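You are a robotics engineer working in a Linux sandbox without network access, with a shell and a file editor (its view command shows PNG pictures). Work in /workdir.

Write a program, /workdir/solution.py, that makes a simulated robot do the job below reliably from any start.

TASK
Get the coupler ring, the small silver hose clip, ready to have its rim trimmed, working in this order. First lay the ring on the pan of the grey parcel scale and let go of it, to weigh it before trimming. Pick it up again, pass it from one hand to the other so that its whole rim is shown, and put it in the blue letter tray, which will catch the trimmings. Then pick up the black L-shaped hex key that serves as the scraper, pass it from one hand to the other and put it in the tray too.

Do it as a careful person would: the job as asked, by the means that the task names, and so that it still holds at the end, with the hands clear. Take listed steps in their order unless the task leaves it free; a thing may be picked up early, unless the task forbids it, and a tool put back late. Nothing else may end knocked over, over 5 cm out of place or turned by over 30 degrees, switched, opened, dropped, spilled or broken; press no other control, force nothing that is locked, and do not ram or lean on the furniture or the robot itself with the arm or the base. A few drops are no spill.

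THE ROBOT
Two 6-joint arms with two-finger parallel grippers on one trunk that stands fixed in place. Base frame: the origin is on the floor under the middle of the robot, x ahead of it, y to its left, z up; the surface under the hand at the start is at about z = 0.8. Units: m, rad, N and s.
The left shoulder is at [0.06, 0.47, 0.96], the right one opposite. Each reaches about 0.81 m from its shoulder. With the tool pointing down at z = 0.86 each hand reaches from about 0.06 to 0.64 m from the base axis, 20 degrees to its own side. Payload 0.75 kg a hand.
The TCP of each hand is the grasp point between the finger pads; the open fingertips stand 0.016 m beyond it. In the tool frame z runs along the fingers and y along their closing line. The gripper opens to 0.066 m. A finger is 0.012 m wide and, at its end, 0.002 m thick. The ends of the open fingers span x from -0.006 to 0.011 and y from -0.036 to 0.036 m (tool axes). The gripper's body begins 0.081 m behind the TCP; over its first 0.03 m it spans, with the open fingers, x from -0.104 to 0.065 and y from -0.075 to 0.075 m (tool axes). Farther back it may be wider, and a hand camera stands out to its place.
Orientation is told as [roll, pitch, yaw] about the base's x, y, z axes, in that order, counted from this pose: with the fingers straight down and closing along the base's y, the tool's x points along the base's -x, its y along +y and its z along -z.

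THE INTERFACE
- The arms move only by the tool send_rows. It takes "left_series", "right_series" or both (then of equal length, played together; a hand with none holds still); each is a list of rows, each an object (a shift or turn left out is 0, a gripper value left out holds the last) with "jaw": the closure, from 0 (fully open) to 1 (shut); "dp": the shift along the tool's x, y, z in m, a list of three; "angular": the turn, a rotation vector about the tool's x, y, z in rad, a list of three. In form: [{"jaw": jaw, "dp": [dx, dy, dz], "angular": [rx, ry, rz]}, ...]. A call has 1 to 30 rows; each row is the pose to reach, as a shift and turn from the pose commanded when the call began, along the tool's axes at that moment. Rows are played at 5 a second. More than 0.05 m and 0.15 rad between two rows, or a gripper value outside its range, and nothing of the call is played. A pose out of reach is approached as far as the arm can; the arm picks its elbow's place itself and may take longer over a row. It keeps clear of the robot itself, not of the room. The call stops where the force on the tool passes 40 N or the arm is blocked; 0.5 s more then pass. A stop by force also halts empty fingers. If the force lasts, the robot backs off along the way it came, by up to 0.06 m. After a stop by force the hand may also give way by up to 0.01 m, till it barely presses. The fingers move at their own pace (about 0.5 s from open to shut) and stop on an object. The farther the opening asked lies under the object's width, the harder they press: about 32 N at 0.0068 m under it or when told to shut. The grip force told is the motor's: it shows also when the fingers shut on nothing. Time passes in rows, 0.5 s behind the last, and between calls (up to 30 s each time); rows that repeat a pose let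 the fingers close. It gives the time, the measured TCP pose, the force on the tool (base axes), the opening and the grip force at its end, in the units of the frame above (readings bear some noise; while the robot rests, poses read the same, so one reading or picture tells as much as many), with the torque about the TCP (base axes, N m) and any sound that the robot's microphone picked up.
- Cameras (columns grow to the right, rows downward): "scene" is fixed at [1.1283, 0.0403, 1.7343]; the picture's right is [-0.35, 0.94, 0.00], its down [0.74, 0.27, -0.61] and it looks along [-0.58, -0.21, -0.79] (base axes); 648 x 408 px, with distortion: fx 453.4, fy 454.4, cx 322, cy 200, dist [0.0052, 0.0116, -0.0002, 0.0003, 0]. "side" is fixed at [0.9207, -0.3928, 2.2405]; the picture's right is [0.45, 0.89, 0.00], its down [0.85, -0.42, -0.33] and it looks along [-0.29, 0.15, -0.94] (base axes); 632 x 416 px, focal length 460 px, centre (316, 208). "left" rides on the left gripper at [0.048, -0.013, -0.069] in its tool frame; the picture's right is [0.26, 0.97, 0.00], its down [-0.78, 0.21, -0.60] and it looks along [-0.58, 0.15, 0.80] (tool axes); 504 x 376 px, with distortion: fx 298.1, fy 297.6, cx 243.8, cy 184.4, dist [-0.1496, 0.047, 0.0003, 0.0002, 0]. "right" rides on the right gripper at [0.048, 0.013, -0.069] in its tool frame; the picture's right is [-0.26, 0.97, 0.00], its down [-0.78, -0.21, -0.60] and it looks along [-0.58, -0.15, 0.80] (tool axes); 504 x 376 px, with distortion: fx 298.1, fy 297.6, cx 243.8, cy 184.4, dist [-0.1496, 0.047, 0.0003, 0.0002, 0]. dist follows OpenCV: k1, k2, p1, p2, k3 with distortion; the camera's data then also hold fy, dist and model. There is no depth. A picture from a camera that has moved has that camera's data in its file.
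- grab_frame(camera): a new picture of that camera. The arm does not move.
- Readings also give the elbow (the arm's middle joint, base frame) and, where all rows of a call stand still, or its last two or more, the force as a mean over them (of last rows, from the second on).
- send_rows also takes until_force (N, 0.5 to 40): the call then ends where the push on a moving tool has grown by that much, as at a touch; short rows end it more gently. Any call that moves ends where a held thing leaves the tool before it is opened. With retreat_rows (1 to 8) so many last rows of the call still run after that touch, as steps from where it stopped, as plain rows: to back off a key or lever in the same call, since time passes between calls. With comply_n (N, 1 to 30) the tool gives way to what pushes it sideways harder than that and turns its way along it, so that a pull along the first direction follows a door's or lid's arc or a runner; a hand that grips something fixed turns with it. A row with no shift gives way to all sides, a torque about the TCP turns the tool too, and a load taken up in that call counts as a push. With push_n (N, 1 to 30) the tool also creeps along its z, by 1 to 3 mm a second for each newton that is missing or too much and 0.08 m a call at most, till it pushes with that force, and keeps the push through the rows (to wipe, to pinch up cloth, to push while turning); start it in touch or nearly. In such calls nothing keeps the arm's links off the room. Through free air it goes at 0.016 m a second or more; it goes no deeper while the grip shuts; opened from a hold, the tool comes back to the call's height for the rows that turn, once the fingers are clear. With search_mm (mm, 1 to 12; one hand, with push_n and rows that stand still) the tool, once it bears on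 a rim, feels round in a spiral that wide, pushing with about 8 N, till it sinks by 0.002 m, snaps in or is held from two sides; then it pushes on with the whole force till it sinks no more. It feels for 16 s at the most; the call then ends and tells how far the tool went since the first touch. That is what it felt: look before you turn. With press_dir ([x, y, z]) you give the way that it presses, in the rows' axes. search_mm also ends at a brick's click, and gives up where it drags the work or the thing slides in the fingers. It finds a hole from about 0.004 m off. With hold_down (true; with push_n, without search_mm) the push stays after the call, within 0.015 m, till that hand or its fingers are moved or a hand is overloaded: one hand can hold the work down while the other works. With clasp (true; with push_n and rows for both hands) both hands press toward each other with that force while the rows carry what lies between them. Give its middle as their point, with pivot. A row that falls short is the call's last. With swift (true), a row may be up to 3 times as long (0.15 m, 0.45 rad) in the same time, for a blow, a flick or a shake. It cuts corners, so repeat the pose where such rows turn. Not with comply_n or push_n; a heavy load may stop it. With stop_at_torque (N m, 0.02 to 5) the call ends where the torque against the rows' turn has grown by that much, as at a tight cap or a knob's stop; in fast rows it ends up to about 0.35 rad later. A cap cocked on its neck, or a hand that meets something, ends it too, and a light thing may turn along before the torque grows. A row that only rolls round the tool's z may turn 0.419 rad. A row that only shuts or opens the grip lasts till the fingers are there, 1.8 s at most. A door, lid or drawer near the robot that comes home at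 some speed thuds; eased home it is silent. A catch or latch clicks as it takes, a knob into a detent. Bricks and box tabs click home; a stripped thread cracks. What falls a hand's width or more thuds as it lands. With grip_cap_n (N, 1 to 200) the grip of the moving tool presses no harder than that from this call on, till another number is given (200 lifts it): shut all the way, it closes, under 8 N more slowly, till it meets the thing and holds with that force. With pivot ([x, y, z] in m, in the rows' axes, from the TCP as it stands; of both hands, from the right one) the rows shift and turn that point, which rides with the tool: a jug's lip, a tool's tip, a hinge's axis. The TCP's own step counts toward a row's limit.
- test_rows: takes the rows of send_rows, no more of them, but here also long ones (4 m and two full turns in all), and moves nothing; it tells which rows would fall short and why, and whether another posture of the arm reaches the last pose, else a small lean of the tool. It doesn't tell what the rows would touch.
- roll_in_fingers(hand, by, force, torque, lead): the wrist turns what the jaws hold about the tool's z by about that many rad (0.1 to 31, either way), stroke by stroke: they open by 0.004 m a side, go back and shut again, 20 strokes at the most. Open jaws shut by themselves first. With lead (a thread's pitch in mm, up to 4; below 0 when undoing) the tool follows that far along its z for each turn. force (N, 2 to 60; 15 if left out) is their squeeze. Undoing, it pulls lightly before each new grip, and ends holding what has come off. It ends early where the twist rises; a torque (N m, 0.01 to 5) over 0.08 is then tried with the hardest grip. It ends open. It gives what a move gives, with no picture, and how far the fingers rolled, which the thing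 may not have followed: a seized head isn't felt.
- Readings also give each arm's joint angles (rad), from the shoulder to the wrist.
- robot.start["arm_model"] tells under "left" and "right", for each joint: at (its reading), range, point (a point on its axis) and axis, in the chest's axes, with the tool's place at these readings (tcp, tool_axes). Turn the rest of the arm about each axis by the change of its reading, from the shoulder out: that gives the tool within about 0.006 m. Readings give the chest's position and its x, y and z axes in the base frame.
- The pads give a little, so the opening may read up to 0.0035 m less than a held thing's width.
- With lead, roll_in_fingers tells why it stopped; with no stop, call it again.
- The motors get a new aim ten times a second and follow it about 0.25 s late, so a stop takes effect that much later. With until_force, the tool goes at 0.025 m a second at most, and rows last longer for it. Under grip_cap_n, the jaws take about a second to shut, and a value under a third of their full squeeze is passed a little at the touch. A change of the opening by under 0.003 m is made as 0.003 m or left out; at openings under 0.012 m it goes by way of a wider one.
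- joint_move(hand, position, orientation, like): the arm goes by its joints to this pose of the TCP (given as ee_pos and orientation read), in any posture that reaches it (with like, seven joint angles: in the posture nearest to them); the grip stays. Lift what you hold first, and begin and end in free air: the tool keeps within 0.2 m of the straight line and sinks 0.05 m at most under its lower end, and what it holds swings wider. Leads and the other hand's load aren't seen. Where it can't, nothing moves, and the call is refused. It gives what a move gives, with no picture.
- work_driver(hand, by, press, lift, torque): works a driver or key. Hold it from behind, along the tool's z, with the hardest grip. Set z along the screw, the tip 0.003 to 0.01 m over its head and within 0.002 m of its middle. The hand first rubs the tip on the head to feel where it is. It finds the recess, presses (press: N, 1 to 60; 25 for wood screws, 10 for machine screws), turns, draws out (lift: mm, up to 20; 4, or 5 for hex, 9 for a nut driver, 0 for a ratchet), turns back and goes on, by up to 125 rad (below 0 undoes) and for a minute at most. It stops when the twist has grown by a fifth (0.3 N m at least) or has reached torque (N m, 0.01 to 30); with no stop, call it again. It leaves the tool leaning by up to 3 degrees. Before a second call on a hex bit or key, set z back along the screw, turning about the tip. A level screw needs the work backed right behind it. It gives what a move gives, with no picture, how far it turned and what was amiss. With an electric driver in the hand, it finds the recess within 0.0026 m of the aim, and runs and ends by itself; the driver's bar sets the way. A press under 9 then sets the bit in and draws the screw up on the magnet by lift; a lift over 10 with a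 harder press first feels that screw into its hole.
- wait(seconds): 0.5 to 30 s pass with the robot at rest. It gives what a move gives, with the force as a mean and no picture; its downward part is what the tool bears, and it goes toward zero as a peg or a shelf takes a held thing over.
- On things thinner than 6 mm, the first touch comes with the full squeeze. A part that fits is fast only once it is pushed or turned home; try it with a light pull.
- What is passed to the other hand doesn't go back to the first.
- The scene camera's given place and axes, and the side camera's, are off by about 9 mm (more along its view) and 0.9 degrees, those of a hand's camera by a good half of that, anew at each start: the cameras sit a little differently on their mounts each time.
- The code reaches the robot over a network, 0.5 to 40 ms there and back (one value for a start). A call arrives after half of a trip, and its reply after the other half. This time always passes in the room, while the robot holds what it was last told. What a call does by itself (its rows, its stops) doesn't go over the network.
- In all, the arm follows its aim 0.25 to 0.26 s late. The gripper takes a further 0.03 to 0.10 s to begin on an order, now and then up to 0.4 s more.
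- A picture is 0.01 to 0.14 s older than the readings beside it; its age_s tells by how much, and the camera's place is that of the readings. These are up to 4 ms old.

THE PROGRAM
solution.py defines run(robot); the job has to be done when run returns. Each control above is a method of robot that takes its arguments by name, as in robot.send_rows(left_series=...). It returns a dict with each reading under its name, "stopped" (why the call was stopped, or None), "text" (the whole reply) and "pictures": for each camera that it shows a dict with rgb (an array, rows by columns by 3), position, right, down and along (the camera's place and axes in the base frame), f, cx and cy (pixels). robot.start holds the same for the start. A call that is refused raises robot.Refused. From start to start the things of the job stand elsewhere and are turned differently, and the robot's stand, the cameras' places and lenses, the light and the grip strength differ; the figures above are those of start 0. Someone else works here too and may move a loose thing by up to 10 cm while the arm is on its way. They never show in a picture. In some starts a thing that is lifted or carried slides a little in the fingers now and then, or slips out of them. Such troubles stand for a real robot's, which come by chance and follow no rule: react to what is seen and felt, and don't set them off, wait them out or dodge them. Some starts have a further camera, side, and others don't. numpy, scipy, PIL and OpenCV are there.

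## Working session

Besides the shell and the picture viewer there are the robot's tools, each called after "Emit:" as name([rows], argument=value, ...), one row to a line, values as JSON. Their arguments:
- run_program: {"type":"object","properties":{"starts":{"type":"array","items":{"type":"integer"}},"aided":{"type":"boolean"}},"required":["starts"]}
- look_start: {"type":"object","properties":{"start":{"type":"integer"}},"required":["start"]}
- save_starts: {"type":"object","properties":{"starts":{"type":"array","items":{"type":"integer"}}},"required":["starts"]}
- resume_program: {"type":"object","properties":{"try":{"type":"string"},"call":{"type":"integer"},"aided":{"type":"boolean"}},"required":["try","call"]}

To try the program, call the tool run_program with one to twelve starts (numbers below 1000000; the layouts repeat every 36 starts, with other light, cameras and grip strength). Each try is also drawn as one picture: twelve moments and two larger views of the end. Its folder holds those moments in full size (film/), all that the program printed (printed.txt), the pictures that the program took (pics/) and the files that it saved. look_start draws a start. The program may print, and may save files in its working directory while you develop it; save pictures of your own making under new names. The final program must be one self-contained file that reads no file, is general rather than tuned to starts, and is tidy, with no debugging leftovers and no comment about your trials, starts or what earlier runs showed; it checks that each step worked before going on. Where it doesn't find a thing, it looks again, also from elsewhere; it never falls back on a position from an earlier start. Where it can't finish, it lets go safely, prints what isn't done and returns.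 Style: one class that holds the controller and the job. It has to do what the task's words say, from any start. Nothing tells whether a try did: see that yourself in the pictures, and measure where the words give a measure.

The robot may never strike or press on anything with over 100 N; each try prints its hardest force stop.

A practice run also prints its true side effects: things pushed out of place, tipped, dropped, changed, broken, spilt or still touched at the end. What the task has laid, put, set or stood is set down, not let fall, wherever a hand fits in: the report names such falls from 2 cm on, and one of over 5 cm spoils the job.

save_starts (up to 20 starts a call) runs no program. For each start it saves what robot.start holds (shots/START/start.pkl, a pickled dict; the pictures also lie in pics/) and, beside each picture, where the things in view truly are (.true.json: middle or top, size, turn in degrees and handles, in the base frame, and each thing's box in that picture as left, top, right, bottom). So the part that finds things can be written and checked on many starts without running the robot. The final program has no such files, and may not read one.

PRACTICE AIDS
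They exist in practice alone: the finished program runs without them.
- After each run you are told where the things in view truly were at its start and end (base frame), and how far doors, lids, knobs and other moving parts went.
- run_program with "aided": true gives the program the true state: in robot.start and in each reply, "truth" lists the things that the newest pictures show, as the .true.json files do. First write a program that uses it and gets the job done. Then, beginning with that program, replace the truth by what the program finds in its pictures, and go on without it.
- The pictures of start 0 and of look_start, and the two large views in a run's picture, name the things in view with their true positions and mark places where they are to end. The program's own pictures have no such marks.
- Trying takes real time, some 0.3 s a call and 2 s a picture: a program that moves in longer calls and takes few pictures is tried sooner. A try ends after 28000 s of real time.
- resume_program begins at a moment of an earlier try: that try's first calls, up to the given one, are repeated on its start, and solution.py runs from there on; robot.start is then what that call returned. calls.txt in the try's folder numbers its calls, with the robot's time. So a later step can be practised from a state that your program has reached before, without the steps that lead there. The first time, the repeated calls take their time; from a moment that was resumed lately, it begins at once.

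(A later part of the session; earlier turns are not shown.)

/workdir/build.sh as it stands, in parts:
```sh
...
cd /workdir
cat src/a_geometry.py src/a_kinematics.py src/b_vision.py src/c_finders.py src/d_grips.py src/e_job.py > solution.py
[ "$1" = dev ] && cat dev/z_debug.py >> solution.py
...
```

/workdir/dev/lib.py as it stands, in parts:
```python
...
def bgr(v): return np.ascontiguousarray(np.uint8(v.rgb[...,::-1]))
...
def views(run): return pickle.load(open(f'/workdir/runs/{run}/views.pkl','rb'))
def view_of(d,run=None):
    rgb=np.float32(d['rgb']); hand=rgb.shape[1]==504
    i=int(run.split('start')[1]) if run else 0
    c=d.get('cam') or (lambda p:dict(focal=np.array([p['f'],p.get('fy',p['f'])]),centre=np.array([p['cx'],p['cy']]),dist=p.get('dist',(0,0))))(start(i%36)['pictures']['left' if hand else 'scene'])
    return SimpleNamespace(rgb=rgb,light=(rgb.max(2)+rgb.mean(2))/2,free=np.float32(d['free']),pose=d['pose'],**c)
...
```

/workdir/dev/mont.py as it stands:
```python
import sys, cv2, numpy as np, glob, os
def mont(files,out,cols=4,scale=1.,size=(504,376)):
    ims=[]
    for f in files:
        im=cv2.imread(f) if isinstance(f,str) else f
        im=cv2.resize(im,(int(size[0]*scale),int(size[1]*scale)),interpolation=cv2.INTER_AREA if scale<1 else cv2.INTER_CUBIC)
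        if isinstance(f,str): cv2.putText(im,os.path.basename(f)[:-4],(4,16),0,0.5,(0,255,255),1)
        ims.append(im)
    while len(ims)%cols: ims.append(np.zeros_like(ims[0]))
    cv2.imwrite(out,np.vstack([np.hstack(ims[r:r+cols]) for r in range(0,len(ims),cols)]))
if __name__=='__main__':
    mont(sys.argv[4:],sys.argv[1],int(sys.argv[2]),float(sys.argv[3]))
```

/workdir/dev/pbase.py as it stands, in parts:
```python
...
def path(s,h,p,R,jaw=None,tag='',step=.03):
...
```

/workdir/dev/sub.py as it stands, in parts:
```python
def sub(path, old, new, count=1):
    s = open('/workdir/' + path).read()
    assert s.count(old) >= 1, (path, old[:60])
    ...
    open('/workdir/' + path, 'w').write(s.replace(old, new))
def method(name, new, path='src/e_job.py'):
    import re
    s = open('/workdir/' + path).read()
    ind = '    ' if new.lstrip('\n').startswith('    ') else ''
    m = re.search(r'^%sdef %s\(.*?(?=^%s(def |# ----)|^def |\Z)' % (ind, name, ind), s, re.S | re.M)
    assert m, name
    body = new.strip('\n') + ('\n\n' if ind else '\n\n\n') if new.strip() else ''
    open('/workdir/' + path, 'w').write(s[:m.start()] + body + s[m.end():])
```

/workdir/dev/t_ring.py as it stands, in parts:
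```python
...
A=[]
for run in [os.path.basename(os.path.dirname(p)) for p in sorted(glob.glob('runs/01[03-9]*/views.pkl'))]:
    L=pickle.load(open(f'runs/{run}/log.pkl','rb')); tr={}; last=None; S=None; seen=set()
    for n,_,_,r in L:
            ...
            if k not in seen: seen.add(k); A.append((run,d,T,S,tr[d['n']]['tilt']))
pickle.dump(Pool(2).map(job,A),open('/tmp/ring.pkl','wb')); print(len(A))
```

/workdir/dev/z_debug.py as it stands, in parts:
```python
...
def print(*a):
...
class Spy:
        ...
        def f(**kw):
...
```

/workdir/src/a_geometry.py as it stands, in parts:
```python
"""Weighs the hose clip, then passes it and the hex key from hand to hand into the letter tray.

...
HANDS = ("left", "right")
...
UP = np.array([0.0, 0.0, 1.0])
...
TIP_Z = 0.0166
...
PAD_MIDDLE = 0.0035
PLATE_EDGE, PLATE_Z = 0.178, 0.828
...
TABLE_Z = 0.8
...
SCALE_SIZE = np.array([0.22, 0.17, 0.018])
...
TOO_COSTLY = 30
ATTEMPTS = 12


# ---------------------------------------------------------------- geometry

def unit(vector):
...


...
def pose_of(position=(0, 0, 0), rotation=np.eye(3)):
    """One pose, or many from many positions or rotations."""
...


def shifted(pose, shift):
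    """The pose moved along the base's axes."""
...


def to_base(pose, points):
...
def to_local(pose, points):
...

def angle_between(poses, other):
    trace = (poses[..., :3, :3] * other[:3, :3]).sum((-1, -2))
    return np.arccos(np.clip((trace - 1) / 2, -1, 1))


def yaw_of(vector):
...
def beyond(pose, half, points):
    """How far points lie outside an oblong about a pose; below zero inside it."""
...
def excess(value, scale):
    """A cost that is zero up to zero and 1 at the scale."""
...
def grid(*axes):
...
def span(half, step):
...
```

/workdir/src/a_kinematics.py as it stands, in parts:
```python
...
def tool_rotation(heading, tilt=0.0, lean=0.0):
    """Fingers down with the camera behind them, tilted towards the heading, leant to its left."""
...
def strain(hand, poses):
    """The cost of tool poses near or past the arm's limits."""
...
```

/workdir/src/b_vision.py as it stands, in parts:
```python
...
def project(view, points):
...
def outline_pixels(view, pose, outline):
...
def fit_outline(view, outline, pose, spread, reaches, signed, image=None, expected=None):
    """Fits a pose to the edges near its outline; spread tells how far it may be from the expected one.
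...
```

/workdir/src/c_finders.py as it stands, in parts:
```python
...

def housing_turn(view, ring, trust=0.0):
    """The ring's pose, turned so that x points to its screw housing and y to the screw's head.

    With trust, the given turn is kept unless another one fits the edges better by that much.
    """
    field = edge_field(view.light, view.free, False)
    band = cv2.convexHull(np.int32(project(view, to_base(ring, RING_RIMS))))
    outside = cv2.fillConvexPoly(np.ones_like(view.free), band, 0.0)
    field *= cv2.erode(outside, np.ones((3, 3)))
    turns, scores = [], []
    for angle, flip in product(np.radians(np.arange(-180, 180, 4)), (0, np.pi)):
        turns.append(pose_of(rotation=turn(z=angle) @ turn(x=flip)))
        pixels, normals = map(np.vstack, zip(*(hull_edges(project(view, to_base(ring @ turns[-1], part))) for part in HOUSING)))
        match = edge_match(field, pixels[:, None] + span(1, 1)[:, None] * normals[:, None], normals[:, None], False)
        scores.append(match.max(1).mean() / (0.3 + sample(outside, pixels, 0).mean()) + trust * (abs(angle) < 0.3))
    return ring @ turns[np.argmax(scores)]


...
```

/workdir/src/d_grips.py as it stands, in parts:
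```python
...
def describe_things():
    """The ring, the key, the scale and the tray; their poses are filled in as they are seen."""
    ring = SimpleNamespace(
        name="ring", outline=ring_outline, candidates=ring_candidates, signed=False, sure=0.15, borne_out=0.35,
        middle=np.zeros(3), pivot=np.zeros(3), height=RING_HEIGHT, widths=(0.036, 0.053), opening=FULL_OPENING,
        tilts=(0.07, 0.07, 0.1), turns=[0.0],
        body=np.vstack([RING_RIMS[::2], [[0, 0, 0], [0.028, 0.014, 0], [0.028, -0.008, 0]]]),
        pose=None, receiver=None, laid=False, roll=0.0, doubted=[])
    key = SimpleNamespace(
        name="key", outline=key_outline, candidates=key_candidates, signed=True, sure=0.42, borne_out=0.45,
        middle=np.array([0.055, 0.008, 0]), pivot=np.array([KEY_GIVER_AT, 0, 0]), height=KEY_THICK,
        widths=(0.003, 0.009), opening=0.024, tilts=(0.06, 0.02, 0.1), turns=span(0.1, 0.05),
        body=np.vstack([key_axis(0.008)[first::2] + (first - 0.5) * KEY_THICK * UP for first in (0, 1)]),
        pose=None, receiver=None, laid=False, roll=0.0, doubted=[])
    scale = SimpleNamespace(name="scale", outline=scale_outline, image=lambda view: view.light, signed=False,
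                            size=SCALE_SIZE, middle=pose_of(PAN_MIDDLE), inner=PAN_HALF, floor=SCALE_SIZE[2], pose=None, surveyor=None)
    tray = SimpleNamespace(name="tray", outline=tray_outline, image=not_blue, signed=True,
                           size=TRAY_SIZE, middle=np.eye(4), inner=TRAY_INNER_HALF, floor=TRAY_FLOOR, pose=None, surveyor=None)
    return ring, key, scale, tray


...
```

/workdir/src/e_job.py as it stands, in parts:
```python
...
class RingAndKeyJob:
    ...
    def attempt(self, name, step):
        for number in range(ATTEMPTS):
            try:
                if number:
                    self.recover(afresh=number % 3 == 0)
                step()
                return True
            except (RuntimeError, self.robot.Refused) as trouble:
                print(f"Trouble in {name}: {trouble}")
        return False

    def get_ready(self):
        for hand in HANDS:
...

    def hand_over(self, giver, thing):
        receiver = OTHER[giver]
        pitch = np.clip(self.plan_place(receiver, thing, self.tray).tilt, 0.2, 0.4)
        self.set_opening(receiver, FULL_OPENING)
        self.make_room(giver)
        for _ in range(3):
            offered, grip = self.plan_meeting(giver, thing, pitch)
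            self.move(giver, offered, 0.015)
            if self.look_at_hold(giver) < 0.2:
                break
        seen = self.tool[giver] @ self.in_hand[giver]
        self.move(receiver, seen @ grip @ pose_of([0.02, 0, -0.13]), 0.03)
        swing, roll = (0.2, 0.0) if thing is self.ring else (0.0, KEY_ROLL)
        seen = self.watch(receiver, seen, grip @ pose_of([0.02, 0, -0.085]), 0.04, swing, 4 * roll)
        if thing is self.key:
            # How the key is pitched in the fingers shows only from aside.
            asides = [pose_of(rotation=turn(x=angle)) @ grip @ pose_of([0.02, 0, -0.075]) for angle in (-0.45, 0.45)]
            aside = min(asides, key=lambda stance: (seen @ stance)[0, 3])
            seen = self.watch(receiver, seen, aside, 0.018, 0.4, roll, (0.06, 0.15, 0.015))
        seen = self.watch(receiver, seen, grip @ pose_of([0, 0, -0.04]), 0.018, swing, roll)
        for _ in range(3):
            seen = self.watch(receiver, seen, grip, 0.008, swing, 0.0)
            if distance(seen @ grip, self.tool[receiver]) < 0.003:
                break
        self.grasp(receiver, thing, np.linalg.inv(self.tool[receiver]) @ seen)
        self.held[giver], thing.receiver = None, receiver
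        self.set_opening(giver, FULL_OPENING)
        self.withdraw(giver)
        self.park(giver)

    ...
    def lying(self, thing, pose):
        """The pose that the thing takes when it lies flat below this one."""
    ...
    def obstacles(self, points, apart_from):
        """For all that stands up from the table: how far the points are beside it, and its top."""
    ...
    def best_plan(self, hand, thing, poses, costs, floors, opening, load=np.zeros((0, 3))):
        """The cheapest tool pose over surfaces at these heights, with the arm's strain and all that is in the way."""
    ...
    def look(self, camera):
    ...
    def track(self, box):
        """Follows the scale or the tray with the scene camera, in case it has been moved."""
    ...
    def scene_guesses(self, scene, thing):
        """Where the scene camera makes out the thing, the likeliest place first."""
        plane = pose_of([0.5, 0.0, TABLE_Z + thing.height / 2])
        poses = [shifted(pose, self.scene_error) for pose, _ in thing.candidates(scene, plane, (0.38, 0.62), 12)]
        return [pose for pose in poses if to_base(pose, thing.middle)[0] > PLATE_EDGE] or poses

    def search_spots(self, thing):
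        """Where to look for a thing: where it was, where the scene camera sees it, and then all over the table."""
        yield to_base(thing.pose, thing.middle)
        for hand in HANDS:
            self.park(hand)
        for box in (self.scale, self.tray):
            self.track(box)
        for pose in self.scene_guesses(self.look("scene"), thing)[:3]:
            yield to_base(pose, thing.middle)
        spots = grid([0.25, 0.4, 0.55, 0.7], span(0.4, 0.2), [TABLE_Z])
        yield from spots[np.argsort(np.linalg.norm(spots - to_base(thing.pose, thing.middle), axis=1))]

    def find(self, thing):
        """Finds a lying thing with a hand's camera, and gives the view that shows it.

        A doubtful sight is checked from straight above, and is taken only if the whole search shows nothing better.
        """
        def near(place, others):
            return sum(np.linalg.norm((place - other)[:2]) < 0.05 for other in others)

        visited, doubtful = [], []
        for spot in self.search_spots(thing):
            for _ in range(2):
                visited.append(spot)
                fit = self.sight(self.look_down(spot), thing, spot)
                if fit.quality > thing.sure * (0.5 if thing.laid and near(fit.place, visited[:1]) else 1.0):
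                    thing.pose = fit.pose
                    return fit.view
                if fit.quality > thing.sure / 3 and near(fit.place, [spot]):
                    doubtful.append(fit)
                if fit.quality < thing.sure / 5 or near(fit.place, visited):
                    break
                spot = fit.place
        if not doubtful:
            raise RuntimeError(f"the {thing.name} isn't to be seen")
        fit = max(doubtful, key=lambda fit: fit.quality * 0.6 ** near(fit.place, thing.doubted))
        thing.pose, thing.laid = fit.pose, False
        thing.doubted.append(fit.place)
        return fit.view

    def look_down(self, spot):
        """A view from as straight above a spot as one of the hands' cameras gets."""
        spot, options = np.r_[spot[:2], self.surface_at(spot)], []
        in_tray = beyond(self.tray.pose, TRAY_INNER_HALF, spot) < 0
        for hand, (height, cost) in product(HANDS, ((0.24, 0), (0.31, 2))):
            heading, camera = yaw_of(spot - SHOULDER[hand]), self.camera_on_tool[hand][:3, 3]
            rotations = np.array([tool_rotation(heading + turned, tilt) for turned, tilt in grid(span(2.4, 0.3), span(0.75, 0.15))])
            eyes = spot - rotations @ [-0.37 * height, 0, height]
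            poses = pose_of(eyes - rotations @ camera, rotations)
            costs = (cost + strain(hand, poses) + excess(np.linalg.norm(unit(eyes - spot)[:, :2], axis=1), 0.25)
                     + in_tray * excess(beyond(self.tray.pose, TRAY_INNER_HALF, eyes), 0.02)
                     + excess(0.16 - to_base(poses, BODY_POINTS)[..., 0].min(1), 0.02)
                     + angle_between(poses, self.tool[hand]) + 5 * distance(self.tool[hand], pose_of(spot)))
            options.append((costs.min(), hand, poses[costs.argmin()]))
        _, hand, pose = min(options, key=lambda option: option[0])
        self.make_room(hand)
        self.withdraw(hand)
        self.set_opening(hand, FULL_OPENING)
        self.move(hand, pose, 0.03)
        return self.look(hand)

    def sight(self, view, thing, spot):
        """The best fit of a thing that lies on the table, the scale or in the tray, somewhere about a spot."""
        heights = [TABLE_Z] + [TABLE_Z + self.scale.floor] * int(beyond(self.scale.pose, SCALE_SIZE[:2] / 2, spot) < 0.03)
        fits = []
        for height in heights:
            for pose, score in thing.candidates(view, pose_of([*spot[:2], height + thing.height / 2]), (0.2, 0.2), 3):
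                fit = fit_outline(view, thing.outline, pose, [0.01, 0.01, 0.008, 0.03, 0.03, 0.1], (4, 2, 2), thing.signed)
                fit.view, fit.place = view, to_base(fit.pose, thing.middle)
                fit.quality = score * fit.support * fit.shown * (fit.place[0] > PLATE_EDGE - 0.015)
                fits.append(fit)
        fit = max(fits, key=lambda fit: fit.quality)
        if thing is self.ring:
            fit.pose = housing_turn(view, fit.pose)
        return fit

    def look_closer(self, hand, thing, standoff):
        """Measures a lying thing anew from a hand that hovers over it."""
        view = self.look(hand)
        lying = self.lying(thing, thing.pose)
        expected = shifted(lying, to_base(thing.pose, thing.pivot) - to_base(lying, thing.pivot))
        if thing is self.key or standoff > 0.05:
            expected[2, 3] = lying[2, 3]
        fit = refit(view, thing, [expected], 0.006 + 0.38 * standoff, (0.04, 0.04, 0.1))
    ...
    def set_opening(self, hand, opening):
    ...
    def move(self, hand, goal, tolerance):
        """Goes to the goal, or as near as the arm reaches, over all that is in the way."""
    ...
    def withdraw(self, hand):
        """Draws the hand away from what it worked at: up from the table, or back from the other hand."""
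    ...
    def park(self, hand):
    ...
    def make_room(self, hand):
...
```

```bash
cd /workdir && cat dev/lib.py && cat > dev/t_ring3.py <<'E'
from lib import *
R=pickle.load(open('/tmp/ring.pkl','rb'))
def sectors(c,n=8):
    a=np.int32((np.arctan2(c['pts'][:,1],c['pts'][:,0])+np.pi)/2/np.pi*n)%n
    return np.sort([c['match'][a==k].mean() for k in range(n)])
q=lambda c:sectors(c)[:4].mean()
F=sorted(((q(c),i,j) for i,r in enumerate(R) for j,c in enumerate(r['c']) if c['kind']==1 and not c['true']),reverse=True)
T=sorted(((q(c),i,j) for i,r in enumerate(R) for j,c in enumerate(r['c']) if c['kind']==1 and c['true'] and r['edge']),reverse=True)
print('false',[(round(a,2),round(abs(R[i]['c'][j]['eye'][2]),2)) for a,i,j in F[:60]])
print('true',[(round(a,2),round(abs(R[i]['c'][j]['eye'][2]),2),R[i]['id']) for a,i,j in T[:30]])
ims=[]
for a,i,j in F[:8]+T[:8]:
    r=R[i]; c=r['c'][j]; v=view_of(r['d'],r['run']); im=bgr(v)
    P=outline_pixels(v,c['pose'],ring_outline)[1]; m=np.int32(P.mean(0)); 
    im=cv2.copyMakeBorder(im,80,80,80,80,0); im=cv2.resize(im[m[1]:m[1]+160,m[0]:m[0]+160],None,fx=2,fy=2)
    for p in P[::2]: cv2.circle(im,tuple(np.int32((p-m+80)*2)),1,(0,255,0),-1)
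    cv2.putText(im,'%s %.2f'%(r['id'],a),(4,310),0,.6,(0,255,255),2); ims.append(im)
cv2.imwrite('v/a.png',np.vstack([np.hstack(ims[i:i+4]) for i in range(0,16,4)]))
E
python3 dev/t_ring3.py
```

```text
import sys, pickle, json, glob, time, os
os.chdir('/workdir'); sys.path.insert(0,'/workdir/dev')
from mont import mont
exec(''.join(open(f).read() for f in sorted(glob.glob('/workdir/src/[a-y]_*.py'))))
np.set_printoptions(precision=4,suppress=True,linewidth=170)
def start(i): return pickle.load(open(f'/workdir/shots/{i}/start.pkl','rb'))
def truths(i):
    T={}
    for f in glob.glob(f'/workdir/shots/{i}/pics/*.true.json'):
        for t in json.load(open(f))['things']: T[t['name']]=t
    return T
def tool_of(r,h): return pose_of(r[h+'_ee_pos'],Rotation.from_euler('xyz',r[h+'_orientation']).as_matrix()@FINGERS_DOWN)
def bgr(v): return np.ascontiguousarray(np.uint8(v.rgb[...,::-1]))
def draw(v,items,z=2,mask=True):
    im=bgr(v)
    if mask: im[v.free==0]=im[v.free==0]//2+np.uint8([40,0,40])
    im=cv2.resize(im,None,fx=z,fy=z,interpolation=cv2.INTER_CUBIC)
    for pose,ol,col in items:
        _,px,n=outline_pixels(v,pose,ol)
        for p in px:
            if np.abs(p).max()<3000: cv2.circle(im,tuple(np.int32(np.round((p+.5)*z-.5))),1,col,-1)
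    return im
def views(run): return pickle.load(open(f'/workdir/runs/{run}/views.pkl','rb'))
def view_of(d,run=None):
    rgb=np.float32(d['rgb']); hand=rgb.shape[1]==504
    i=int(run.split('start')[1]) if run else 0
    c=d.get('cam') or (lambda p:dict(focal=np.array([p['f'],p.get('fy',p['f'])]),centre=np.array([p['cx'],p['cy']]),dist=p.get('dist',(0,0))))(start(i%36)['pictures']['left' if hand else 'scene'])
    return SimpleNamespace(rgb=rgb,light=(rgb.max(2)+rgb.mean(2))/2,free=np.float32(d['free']),pose=d['pose'],**c)
def crop(im,v,pt,z,r=110):
    c=np.int32(project(v,pt)*z); im=cv2.copyMakeBorder(im,r*z,r*z,r*z,r*z,0); c=np.clip(c,0,[504*z,376*z])
    return im[c[1]:c[1]+2*r*z,c[0]:c[0]+2*r*z]
false [(np.float64(0.8), np.float64(0.02)), (np.float64(0.79), np.float64(0.05)), (np.float64(0.76), np.float64(0.02)), (np.float64(0.76), np.float64(0.02)), (np.float64(0.75), np.float64(0.01)), (np.float64(0.74), np.float64(0.01)), (np.float64(0.74), np.float64(0.02)), (np.float64(0.7), np.float64(0.02)), (np.float64(0.7), np.float64(0.01)), (np.float64(0.69), np.float64(0.02)), (np.float64(0.69), np.float64(0.0)), (np.float64(0.69), np.float64(0.01)), (np.float64(0.69), np.float64(0.05)), (np.float64(0.68), np.float64(0.01)), (np.float64(0.67), np.float64(0.02)), (np.float64(0.67), np.float64(0.01)), (np.float64(0.67), np.float64(0.02)), (np.float64(0.66), np.float64(0.01)), (np.float64(0.66), np.float64(0.01)), (np.float64(0.65), np.float64(0.02)), (np.float64(0.65), np.float64(0.06)), (np.float64(0.65), np.float64(0.02)), (np.float64(0.64), np.float64(0.01)), (np.float64(0.64), np.float64(0.02)), (np.float64(0.64), np.float64(0.01)), (np.float64(0.63), np.float64(0.02)), (np.float64(0.63), np.float64(0.01)), (np.float64(0.63), np.float64(0.02)), (np.float64(0.63), np.float64(0.02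)), (np.float64(0.62), np.float64(0.01)), (np.float64(0.62), np.float64(0.02)), (np.float64(0.62), np.float64(0.01)), (np.float64(0.61), np.float64(0.02)), (np.float64(0.61), np.float64(0.02)), (np.float64(0.61), np.float64(0.01)), (np.float64(0.61), np.float64(0.02)), (np.float64(0.61), np.float64(0.02)), (np.float64(0.6), np.float64(0.02)), (np.float64(0.6), np.float64(0.02)), (np.float64(0.6), np.float64(0.01)), (np.float64(0.6), np.float64(0.02)), (np.float64(0.6), np.float64(0.01)), (np.float64(0.6), np.float64(0.02)), (np.float64(0.6), np.float64(0.01)), (np.float64(0.6), np.float64(0.02)), (np.float64(0.59), np.float64(0.01)), (np.float64(0.58), np.float64(0.02)), (np.float64(0.57), np.float64(0.02)), (np.float64(0.57), np.float64(0.02)), (np.float64(0.57), np.float64(0.02)), (np.float64(0.56), np.float64(0.01)), (np.float64(0.56), np.float64(0.02)), (np.float64(0.56), np.float64(0.05)), (np.float64(0.56), np.float64(0.02)), (np.float64(0.55), np.float64(0.02)), (np.float64(0.55), np.float64(0.02)), (np.float64(0.55), np.float64(0.03)), (np.float64(0.55), np.float64(0.02)), (np.float64(0.54), np.float64(0.01)), (np.float64(0.54), np.float64(0.02))]
true [(np.float64(0.54), np.float64(0.02), '013_0:204'), (np.float64(0.45), np.float64(0.11), '013_0:630'), (np.float64(0.44), np.float64(0.12), '013_0:244'), (np.float64(0.43), np.float64(0.59), '013_0:152'), (np.float64(0.43), np.float64(0.1), '013_0:244'), (np.float64(0.42), np.float64(0.58), '013_0:250'), (np.float64(0.36), np.float64(0.34), '013_0:437'), (np.float64(0.34), np.float64(0.02), '013_0:523'), (np.float64(0.34), np.float64(0.15), '013_0:643'), (np.float64(0.33), np.float64(0.07), '013_0:439'), (np.float64(0.32), np.float64(0.1), '013_0:439'), (np.float64(0.29), np.float64(0.32), '013_0:242'), (np.float64(0.25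), np.float64(0.32), '013_0:146'), (np.float64(0.2), np.float64(0.13), '013_0:125'), (np.float64(0.17), np.float64(0.22), '013_0:630'), (np.float64(0.15), np.float64(0.04), '013_0:125'), (np.float64(0.1), np.float64(0.96), '013_0:250'), (np.float64(0.05), np.float64(0.04), '013_0:420')]
```

View /workdir/v/a.png

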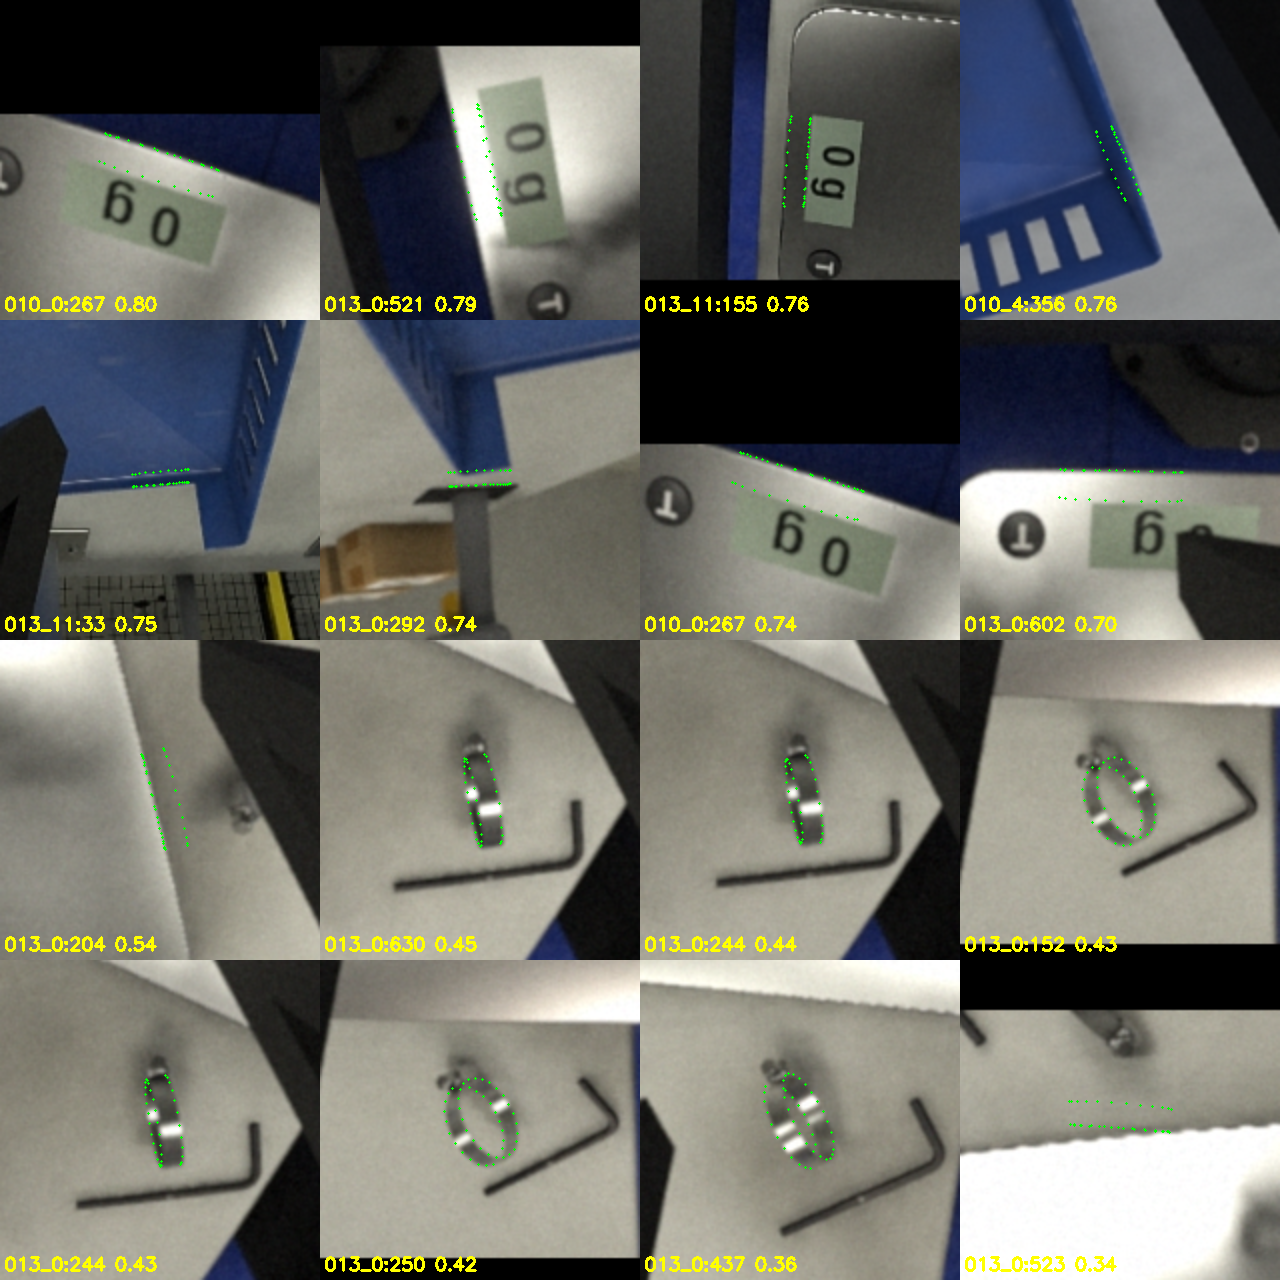

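```bash
cd /workdir && cat > dev/t_ring2.py <<'E'
from lib import *
R=pickle.load(open('/tmp/ring.pkl','rb'))
def sectors(c,n=8):
    a=np.int32((np.arctan2(c['pts'][:,1],c['pts'][:,0])+np.pi)/2/np.pi*n)%n
    return np.sort([c['match'][a==k].mean() for k in range(n)])
Q={'low4':lambda c:sectors(c)[:4].mean(),'low3':lambda c:sectors(c)[:3].mean(),'low5':lambda c:sectors(c)[:5].mean(),'low6':lambda c:sectors(c)[:6].mean()}
for nm,q0 in Q.items():
    print('==',nm)
    q=lambda c:q0(c)*(abs(c['eye'][2])>.4)
    for kind in (0,1):
        T=sorted(max([q(c) for c in r['c'] if c['kind']==kind and c['true']]+[0]) for r in R if r['vis'] and r['edge']==bool(kind))
        F=sorted(((max([q(c) for c in r['c'] if c['kind']==kind and not c['true']]+[0]),r['id']) for r in R),reverse=True)
        print(' true',len(T),np.round(T if kind else np.percentile(T,[5,10,20,30,50,80]),2).tolist()); print(' false',['%s %.2f'%f[::-1] for f in F[:6]],np.percentile([f[0] for f in F],[50,75,90,95]).round(2))
q=Q['low4']
W=sorted((max([(q(c),j) for j,c in enumerate(r['c']) if c['kind']==0 and c['true']]+[(0,-1)]),i) for i,r in enumerate(R) if r['vis'] and not r['edge'])
ims=[]
for (a,j),i in W[:20]:
    r=R[i]; v=view_of(r['d'],r['run']); im=bgr(v); im[v.free==0]//=2
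    m=np.int32(project(v,r['T'])); 
    im=cv2.copyMakeBorder(im,64,64,64,64,0); im=cv2.resize(im[m[1]:m[1]+128,m[0]:m[0]+128],None,fx=2,fy=2)
    if j>=0:
        for p in outline_pixels(v,r['c'][j]['pose'],ring_outline)[1][::3]: cv2.circle(im,tuple(np.int32((p-m+64)*2)),1,(0,255,0),-1)
    cv2.putText(im,'%s %.2f %d'%(r['id'],a,1000*np.linalg.norm((r['T']-r['d']['spot'])[:2])),(4,250),0,.55,(0,255,255),2); ims.append(im)
cv2.imwrite('v/a.png',np.vstack([np.hstack(ims[i:i+5]) for i in range(0,20,5)]))
E
python3 dev/t_ring2.py
```

```text
== low4
 true 88 [0.14, 0.28, 0.42, 0.47, 0.53, 0.61]
 false ['013_0:460 0.33', '013_0:154 0.30', '013_0:216 0.27', '013_0:204 0.25', '013_0:602 0.24', '010_0:231 0.24'] [0.07 0.11 0.17 0.21]
 true 12 [0.0, 0.0, 0.0, 0.0, 0.0, 0.0, 0.0, 0.0, 0.0, 0.0, 0.42, 0.43]
 false ['013_4:49 0.30', '013_0:196 0.30', '010_4:742 0.27', '010_4:300 0.26', '010_0:251 0.26', '010_0:249 0.24'] [0.06 0.11 0.18 0.21]
== low3
 true 88 [0.08, 0.2, 0.38, 0.43, 0.52, 0.59]
 false ['013_0:460 0.29', '013_0:154 0.27', '013_0:204 0.23', '013_0:216 0.22', '010_7:177 0.22', '010_6:243 0.21'] [0.05 0.08 0.14 0.17]
 true 12 [0.0, 0.0, 0.0, 0.0, -0.0, 0.0, 0.0, 0.0, 0.0, 0.0, 0.37, 0.39]
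 false ['013_4:49 0.26', '010_0:251 0.24', '013_0:248 0.22', '010_6:214 0.22', '010_4:742 0.22', '010_7:108 0.22'] [0.04 0.08 0.14 0.18]
== low5
 true 88 [0.17, 0.33, 0.45, 0.5, 0.56, 0.63]
 false ['013_0:460 0.38', '013_0:154 0.33', '013_0:216 0.32', '013_0:602 0.29', '010_0:231 0.29', '010_0:251 0.27'] [0.11 0.15 0.2  0.25]
 true 12 [0.0, 0.0, 0.0, 0.0, 0.0, 0.0, 0.0, 0.0, 0.0, 0.0, 0.49, 0.5]
 false ['013_0:196 0.36', '013_4:49 0.34', '010_4:742 0.31', '010_4:300 0.31', '010_0:251 0.30', '010_7:57 0.30'] [0.08 0.15 0.21 0.25]
== low6
 true 88 [0.2, 0.39, 0.48, 0.52, 0.58, 0.65]
 false ['013_0:460 0.43', '013_0:216 0.37', '013_0:154 0.34', '013_0:602 0.33', '013_0:501 0.32', '010_0:231 0.32'] [0.15 0.19 0.25 0.28]
 true 12 [0.0, 0.0, 0.0, 0.0, 0.0, 0.0, 0.0, 0.0, 0.0, 0.0, 0.54, 0.54]
 false ['013_0:196 0.40', '013_4:49 0.38', '010_4:300 0.35', '010_4:742 0.34', '010_7:57 0.34', '013_11:213 0.34'] [0.11 0.19 0.26 0.3 ]
```

View /workdir/v/a.png

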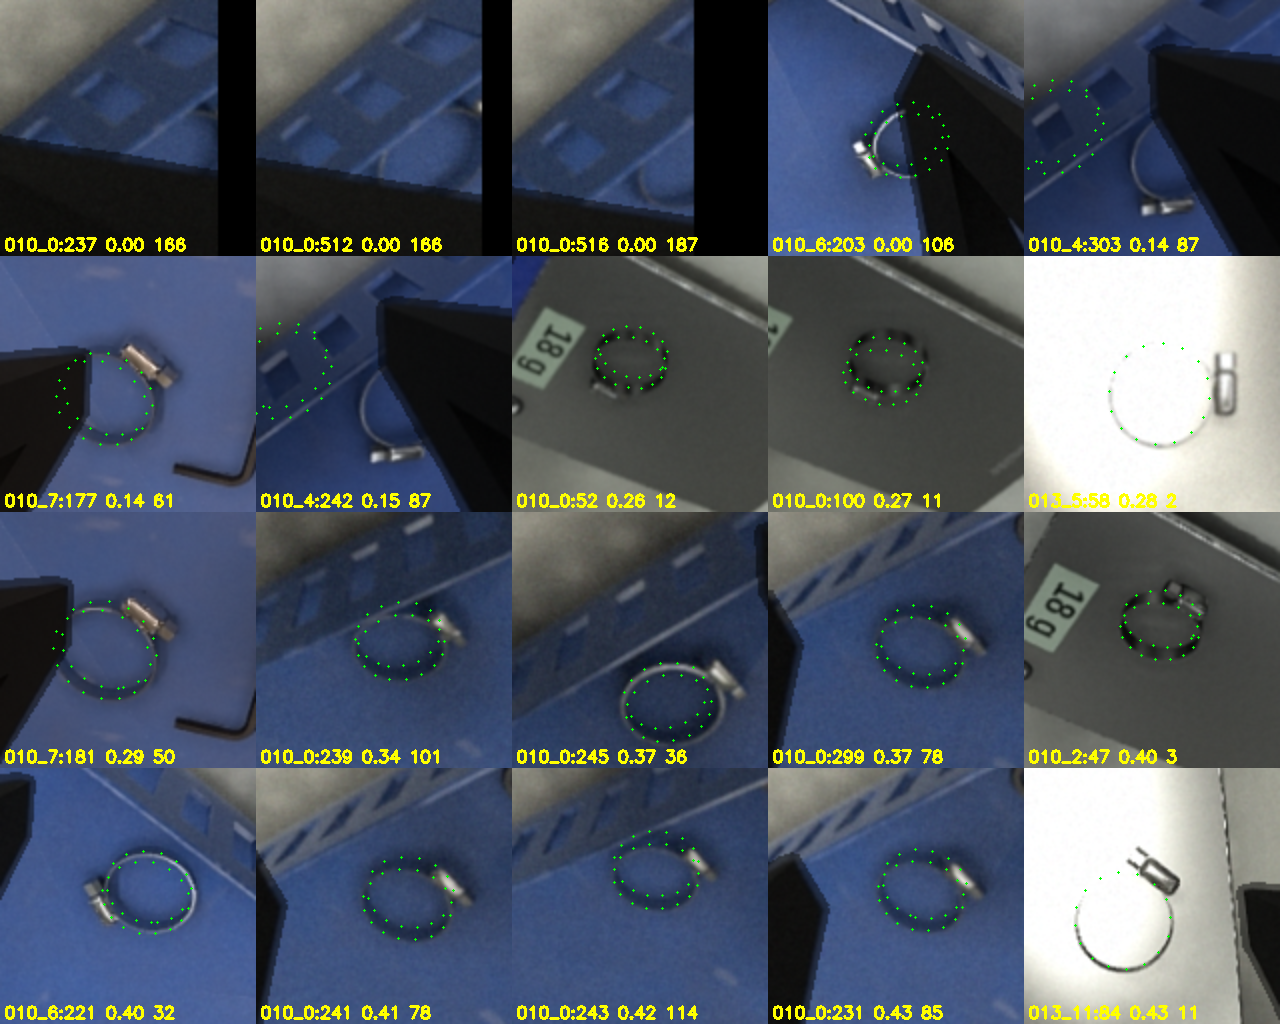

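```bash
cd /workdir && cp -r src /tmp/src_bak_a && cat > /tmp/e1.py <<'E'
import sys; sys.path.insert(0,'/workdir/dev')
from sub import *
sub('src/c_finders.py','def housing_turn(','''def all_round(view, fit):
    """How well the weaker parts of a ring's outline are borne out; rounded corners and parallel lines score low."""
    sector = np.int32((np.arctan2(fit.points[:, 1], fit.points[:, 0]) / np.pi + 1) * 4) % 8
    edge_on = abs(unit(to_local(fit.pose, view.pose[:3, 3]))[2]) < 0.4
    return 0.0 if edge_on else np.sort(np.bincount(sector, fit.match) / np.bincount(sector))[:5].mean()


def housing_turn(''')
sub('src/d_grips.py','outline=ring_outline, candidates=ring_candidates, signed=False, sure=0.15, borne_out=0.35,','outline=ring_outline, finders=(ring_candidates, tumbled_ring_candidates), signed=False,\n        sure=0.41, faint=0.2, borne_out=0.35,')
sub('src/d_grips.py','outline=key_outline, candidates=key_candidates, signed=True, sure=0.42, borne_out=0.45,','outline=key_outline, finders=(key_candidates,), signed=True, sure=0.42, faint=0.11, borne_out=0.45,')
sub('src/d_grips.py','roll=0.0, doubted=[])','roll=0.0, doubted=[], searches=0)',2)
sub('src/a_geometry.py','ATTEMPTS = 12\n','ATTEMPTS = 12\nSEARCHES = 4\n# Level parts of the directions from which a spot is looked at.\nSLANTS = np.array([[0.0, 0.0], [-0.42, -0.42], [-0.42, 0.42]])\n')
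sub('src/a_geometry.py','def angle_between(','''def near(place, others):
    """How many of the other places lie within a few centimetres of this one, seen from above."""
    return sum(np.linalg.norm((place - other)[:2]) < 0.05 for other in others)


def angle_between(''')
E='src/e_job.py'
sub(E,'thing.candidates(scene, plane','thing.finders[0](scene, plane')
sub(E,'''                print(f"Trouble in {name}: {trouble}")
''','''                print(f"Trouble in {name}: {trouble}")
            if max(self.ring.searches, self.key.searches) >= SEARCHES:
                break
''')
method('search_spots','''
    def search_spots(self, thing):
        """Where to look for a thing, and from where: at its last place, where the scene camera sees it, all over."""
        last = to_base(thing.pose, thing.middle)
        yield from product([last], SLANTS)
        for hand in HANDS:
            self.park(hand)
        for box in (self.scale, self.tray):
            self.track(box)
        slant = SLANTS[thing.searches % len(SLANTS)]
        for pose in self.scene_guesses(self.look("scene"), thing)[:3]:
            yield to_base(pose, thing.middle), slant
        for spot in sorted(grid([0.25, 0.4, 0.55, 0.7], span(0.4, 0.2), [TABLE_Z]), key=lambda s: np.linalg.norm(s - last)):
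            yield spot, slant
''')
method('find','''
    def find(self, thing):
        """Finds a thing with a hand's camera and sees that it lies flat; gives the view that shows it."""
        fit = self.search(thing)
        for _ in range(2):
            if abs(thing.pose[2, 2]) < 0.7:
                self.tip_over(thing)
                fit = self.search(thing)
        return fit.view

    def search(self, thing):
        """A faint sight is looked at once more, and is taken only if the whole search shows nothing better."""
        visited, doubtful = [], []
        for spot, slant in self.search_spots(thing):
            for _ in range(2):
                visited.append(spot)
                fit = self.sight(self.look_down(spot, slant), thing, spot)
                if fit.quality > thing.sure:
                    thing.pose, thing.searches = fit.pose, 0
                    return fit
                if fit.quality > thing.faint and near(fit.place, [spot]):
                    doubtful.append(fit)
                if fit.quality < thing.faint or near(fit.place, visited):
                    break
                spot = fit.place
        thing.searches += 1
        if not doubtful:
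            raise RuntimeError(f"the {thing.name} isn't to be seen")
        fit = max(doubtful, key=lambda fit: fit.quality * 0.6 ** near(fit.place, thing.doubted))
        thing.pose, thing.laid = fit.pose, False
        thing.doubted.append(fit.place)
        return fit
''')
sub(E,'''    def look_down(self, spot):
        """A view from as straight above a spot as one of the hands' cameras gets."""''','''    def look_down(self, spot, slant):
        """A view of a spot by the hand whose camera best gets to the slant asked for."""''')
sub(E,'unit(eyes - spot)[:, :2], axis=1), 0.25)','unit(eyes - spot)[:, :2] - slant, axis=1), 0.25)')
method('sight','''
    def sight(self, view, thing, spot):
        """The best fit of a thing on the table, the scale or in the tray about a spot; where it was laid counts double."""
        floors = [TABLE_Z] + [TABLE_Z + self.scale.floor] * int(beyond(self.scale.pose, SCALE_SIZE[:2] / 2, spot) < 0.03)
        planes, fits = [pose_of([*spot[:2], floor + thing.height / 2]) for floor in floors], []
        for finder in thing.finders:
            flat = finder is thing.finders[0]
            spread = [0.01, 0.01, 0.008] + [0.03 if flat else 0.12] * 2 + [0.1]
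            for pose, score in (found for plane in planes for found in finder(view, plane, (0.2, 0.2), 4)):
                fit = fit_outline(view, thing.outline, pose, spread, (4, 2, 2), thing.signed)
                fit.view, fit.place = view, to_base(fit.pose, thing.middle)
                fit.quality = all_round(view, fit) if thing is self.ring else score * fit.support * fit.shown
                fit.quality *= 1 + flat * thing.laid * near(fit.place, [to_base(thing.pose, thing.middle)])
                fit.quality *= fit.place[0] > PLATE_EDGE - 0.015
                fits.append(fit)
            fit = max(fits, key=lambda fit: fit.quality)
            if fit.quality > thing.sure:
                break
        if thing is self.ring:
            fit.pose = housing_turn(view, fit.pose)
        return fit
''')
sub(E,'''    def hand_over(self, giver, thing):''','''    def tip_over(self, ring):
        """Pushes a ring that stands on its edge over with the fingertips, the way that has most room."""
        middle, axis = self.lying(ring, ring.pose)[:3, 3], unit(ring.pose[:3, 2] * [1, 1, 0])
        options = []
        for hand, way in product(HANDS, (axis, -axis)):
            turns = grid(span(np.pi, np.pi / 8), span(0.45, 0.15))
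            rotations = np.array([tool_rotation(yaw_of(way) + turned, tilt) for turned, tilt in turns])
            starts = pose_of(middle - 0.045 * way + 0.018 * UP - rotations @ [PAD_MIDDLE, 0, TIP_Z], rotations)
            costs = 4 * np.sin(turns[:, 0]) ** 2 + (turns[:, 1] / 0.3) ** 2 + strain(hand, shifted(starts, 0.07 * way))
            plan = self.best_plan(hand, ring, starts, costs, middle[2] - ring.height / 2, 0.016)
            room = min(beside for beside, top in self.obstacles(middle + 0.03 * way, ring) if top > middle[2] - 0.003)
            options.append((plan.cost + min(excess(0.05 - room, 0.01), 20), hand, way, plan.pose))
        cost, hand, way, start = min(options, key=lambda option: option[0])
        if cost < 3 * TOO_COSTLY:
            self.make_room(hand)
            self.set_opening(hand, 0.016)
            for goal in (shifted(start, 0.07 * UP), start, shifted(start, 0.07 * way)):
                self.move(hand, goal, 0.006)
            self.withdraw(hand)
            ring.pose, ring.laid = self.lying(ring, shifted(ring.pose, 0.025 * way)), False

    def hand_over(self, giver, thing):''')
E
python3 /tmp/e1.py && cat > dev/t_close.py <<'E'
from lib import *
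ring=describe_things()[0]; out=[]
for run in [os.path.basename(os.path.dirname(p)) for p in sorted(glob.glob('runs/01[03-9]*/views.pkl'))]:
    L=pickle.load(open(f'runs/{run}/log.pkl','rb')); tr={}; last=None
    for n,_,_,r in L:
        for t in r.get('truth') or []:
            if t['name']=='hose clip': last=t
        tr[n]=last
    for d in views(run):
        if d['kind']=='refit' and d['what']=='ring' and tuple(d['tilts'])==(0.04,0.04,0.1) and tr.get(d['n']):
            v=view_of(d,run); f=fit_outline(v,ring_outline,d['fit'],[.002]*3+[.02]*3,(2,),False)
            out.append((round(d['slack'],3),np.linalg.norm((f.pose[:3,3]-tr[d['n']]['centre'])[:2])<.04,all_round(v,f),f.support,f.shown,run[1:].replace('start','')+':%d'%d['n']))
for s in sorted({o[0] for o in out}):
    for t in (True,False):
        O=sorted([o for o in out if o[0]==s and o[1]==t],key=lambda o:o[2] if t else -o[2])
        print(s,t,len(O),' '.join('%.2f/%.2f/%.2f %s'%o[2:] for o in O[:6]))
E
python3 dev/t_close.py
```

```text
0.009 True 15 0.00/0.80/1.00 10_0:68 0.00/0.79/1.00 10_0:117 0.00/0.70/1.00 10_4:58 0.41/0.57/1.00 10_2:59 0.48/0.54/1.00 10_7:21 0.48/0.53/1.00 10_4:119
0.009 False 0 
0.011 True 13 0.00/0.61/1.00 13_0:59 0.00/0.57/1.00 13_0:107 0.00/0.50/1.00 13_10:63 0.00/0.73/1.00 13_11:95 0.00/0.67/1.00 13_4:60 0.48/0.56/1.00 13_4:22
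0.011 False 0 
0.016 True 16 0.00/0.81/1.00 10_0:66 0.00/0.68/1.00 10_4:56 0.47/0.55/1.00 10_4:117 0.49/0.55/1.00 10_7:19 0.51/0.60/1.00 10_4:18 0.53/0.59/1.00 10_2:16
0.016 False 2 0.05/0.12/1.00 10_7:53 0.04/0.13/1.00 10_0:16
0.021 True 15 0.00/0.57/1.00 13_0:57 0.00/0.60/1.00 13_10:61 0.00/0.69/1.00 13_4:58 0.39/0.55/1.00 13_0:105 0.46/0.52/1.00 13_6:21 0.53/0.63/1.00 13_11:48
0.021 False 2 0.20/0.31/1.00 13_6:63 0.06/0.16/1.00 13_5:19
0.031 True 17 0.46/0.59/1.00 10_4:54 0.48/0.58/1.00 10_4:114 0.51/0.61/1.00 10_2:55 0.57/0.70/0.92 10_3:15 0.58/0.66/1.00 10_3:55 0.58/0.65/1.00 10_2:14
0.031 False 0 
0.044 True 15 0.35/0.62/0.85 13_10:59 0.45/0.82/0.72 13_11:91 0.52/0.63/1.00 13_4:56 0.52/0.56/1.00 13_6:17 0.55/0.66/1.00 13_5:17 0.56/0.61/1.00 13_6:59
0.044 False 11 0.23/0.34/1.00 13_0:534 0.23/0.33/1.00 13_0:319 0.22/0.34/1.00 13_0:605 0.21/0.30/1.00 13_0:314 0.19/0.30/1.00 13_0:499 0.16/0.34/1.00 13_0:600
```

```bash
cd /workdir && for w in "watch ring" "watch key" "look_closer key" "look_at_hold ring"; do echo "$w: $(cat runs/013*/dbg.txt | grep "$w" | sed 's/.* sup \([0-9.]*\) shown \([0-9.]*\).*/\1/' | sort -n | head -12 | tr '\n' ' ')"; done; grep -h "!!\|Trouble" runs/013_start6/dbg.txt runs/013_start5/dbg.txt | cut -c1-220; tail -qn1 runs/013*/dbg.txt | cut -c1-30
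```

```text
watch ring: 0.58 0.59 0.61 0.61 0.63 0.64 0.64 0.64 0.64 0.66 0.67 0.68 
watch key: 0.46 0.50 0.52 0.52 0.53 0.55 0.56 0.56 0.58 0.65 0.66 0.69 
look_closer key: 0.21 0.72 0.73 0.75 0.87 0.87 0.88 0.88 0.89 0.90 0.90 0.90 
look_at_hold ring: 0.40 0.50 0.51 0.56 0.56 0.56 0.57 0.61 0.62 0.62 0.63 0.64 
Trouble in passing the ring and putting it in the tray: the ring is no longer where it was
   !! call 123 send_rows stopped in row 8 (left hand): the force on the tool passed its limit at 40 N (the readings are from after the stop); the commanded pose is now the measured one |  []
   !! call 125 send_rows stopped in row 10 (left hand): the force on the tool passed its limit at 40 N (the readings are from after the stop); the commanded pose is now the measured one |  []
   !! call 127 send_rows stopped in row 4 (left hand): the force on the tool passed its limit at 40 N (the readings are from after the stop); the commanded pose is now the measured one |  []
Trouble in weighing the ring: the ring is no longer where it was
Trouble in passing the key and putting it in the tray: the right hand shut to 0.0015 m, so not on the key
calls 682 cpu 128 lag {'left':
calls 182 cpu 44 lag {'left': 
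calls 219 cpu 50 lag {'left': 
calls 206 cpu 48 lag {'left': 
calls 206 cpu 58 lag {'left': 
calls 193 cpu 46 lag {'left': 
```

```bash
cd /workdir && sed -n '/hand_over/,$p' runs/013_start5/dbg.txt | sed -n '/pick_up.*key/,$p' | cut -c1-170 | head -50; grep -n -B8 -A8 "call 123 " runs/013_start6/dbg.txt | cut -c1-150
```

```text
[121] t198 pick_up left key
  [125] look_closer key sup 0.91 shown 1.00 moved [ 0.3 -2.  -1.9] rot [-1.  1. -4.] hturn -4
  [128] look_closer key sup 0.88 shown 1.00 moved [ 1.3 -5.4  2.2] rot [-1.  1. -0.] hturn -0
  [131] look_closer key sup 0.88 shown 1.00 moved [ 1.2 -1.6  1.8] rot [-0.  0. -0.] hturn -0
  [139] touched, off goal mm [ 0.5  0.8 -2.6] tilt 10
  [140] grasp w 0.0045 in hand [20.2  0.  17.9]
[141] t226 hand_over left key
  [150] watch key sup 0.52 shown 1.00 moved [  6.   15.1 -23.5] rot [-1. -0. -4.] hturn -4
  [153] watch key sup 0.82 shown 1.00 moved [ -0.4  -0.2 -12.9] rot [-1. -5.  0.] hturn 0
  [155] watch key sup 0.56 shown 0.74 moved [-2.2  2.9  9.6] rot [-2. -0.  4.] hturn 4
  [157] watch key sup 0.53 shown 0.85 moved [ 0.1 -3.2  1.9] rot [-1.  0. -0.] hturn -0
  [161] watch key sup 0.52 shown 0.87 moved [ 0.3 -2.9 -1.3] rot [-0.  0.  0.] hturn 0
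Trouble in passing the key and putting it in the tray: the right hand shut to 0.0015 m, so not on the key
[162] t265 recover 
[165] t270 hand_over left key
  [173] watch key sup 0.56 shown 1.00 moved [ 5.9  1.2 -9.1] rot [-1.  0. -4.] hturn -4
  [176] watch key sup 0.79 shown 1.00 moved [-5.8 -4.4 -4.1] rot [-1. -2.  1.] hturn 1
  [178] watch key sup 0.65 shown 0.79 moved [4.2 3.5 3.1] rot [ 0. -0.  0.] hturn 0
  [180] watch key sup 0.69 shown 0.85 moved [0.4 0.3 1.6] rot [-1. -0.  1.] hturn 1
  [181] grasp w 0.0042 in hand [55.9  2.6 -5. ]
[185] t310 put right key tray
  place cost 6.4 tilt 16 at [ 0.578 -0.11   0.822]
  [194] touched, off goal mm [ 1.6 -0.9  0.8] tilt 16
[196] t325 find key
  [200] sight key q 0.75 sup 0.78 shown 1.00 at [ 0.586 -0.123  0.804] off [ 7. -6. -2.]
  [200] box tray sup 0.93 shown 0.21 at [ 0.643 -0.005  0.803] tilt 0.8
Done: passing the key and putting it in the tray
[200] t331 find ring
  [202] sight ring q 0.31 sup 0.71 shown 1.00 at [ 0.546 -0.07   0.81 ] off [ 5.  0. -1.]
[202] t333 find key
  [204] sight key q 0.76 sup 0.81 shown 1.00 at [ 0.587 -0.123  0.806] off [1. 0. 2.]
Done: checking the tray
calls 206 cpu 58 lag {'left': [[5.0, 24.0, 13.0, 3.0, 2.0, 7.0], [-0.0, 6.0, -4.0, -6.0, -2.0, -3.0]], 'right': [[2.0, 28.0, 10.0, 4.0, 2.0, 2.0], [1.0, 5.0, -1.0, -3.0, 
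57-  [97] watch ring sup 0.64 shown 1.00 moved [ 1.6 -0.8  2.4] rot [ 0. -0. -0.] hturn 8
58-  [100] watch ring sup 0.64 shown 1.00 moved [0.4 0.2 0.6] rot [-0.  0. -0.] hturn 8
59-  [101] grasp w 0.0408 in hand [5.1 0.8 8.9]
60-[104] t168 put left ring tray
61-  place cost 7.1 tilt 24 at [0.653 0.18  0.823]
62-  [108] look_at_hold ring sup 0.62 shown 0.74 moved [-0.9 -0.5  0.1] rot [ 0. -0.  0.] hturn 8
63-  [119] touched, off goal mm [ 1.2 -1.2 -2.7] tilt 24
64-[121] t189 find ring
65:   !! call 123 send_rows stopped in row 8 (left hand): the force on the tool passed its limit at 40 N (the readings are from after the stop); the c
66-   !! call 125 send_rows stopped in row 10 (left hand): the force on the tool passed its limit at 40 N (the readings are from after the stop); the 
67-   !! call 127 send_rows stopped in row 4 (left hand): the force on the tool passed its limit at 40 N (the readings are from after the stop); the c
68-  [130] sight ring q 0.19 sup 0.61 shown 1.00 at [0.664 0.189 0.807] off [11. 10. -3.]
69-  [130] box tray sup 0.72 shown 0.36 at [0.73  0.158 0.801] tilt 0.5
70-Done: passing the ring and putting it in the tray
71-[130] t200 find key
72-  [132] sight key q 0.90 sup 0.90 shown 1.00 at [0.393 0.172 0.807] off [21. 15.  5.]
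73-[132] t203 survey left tray
```

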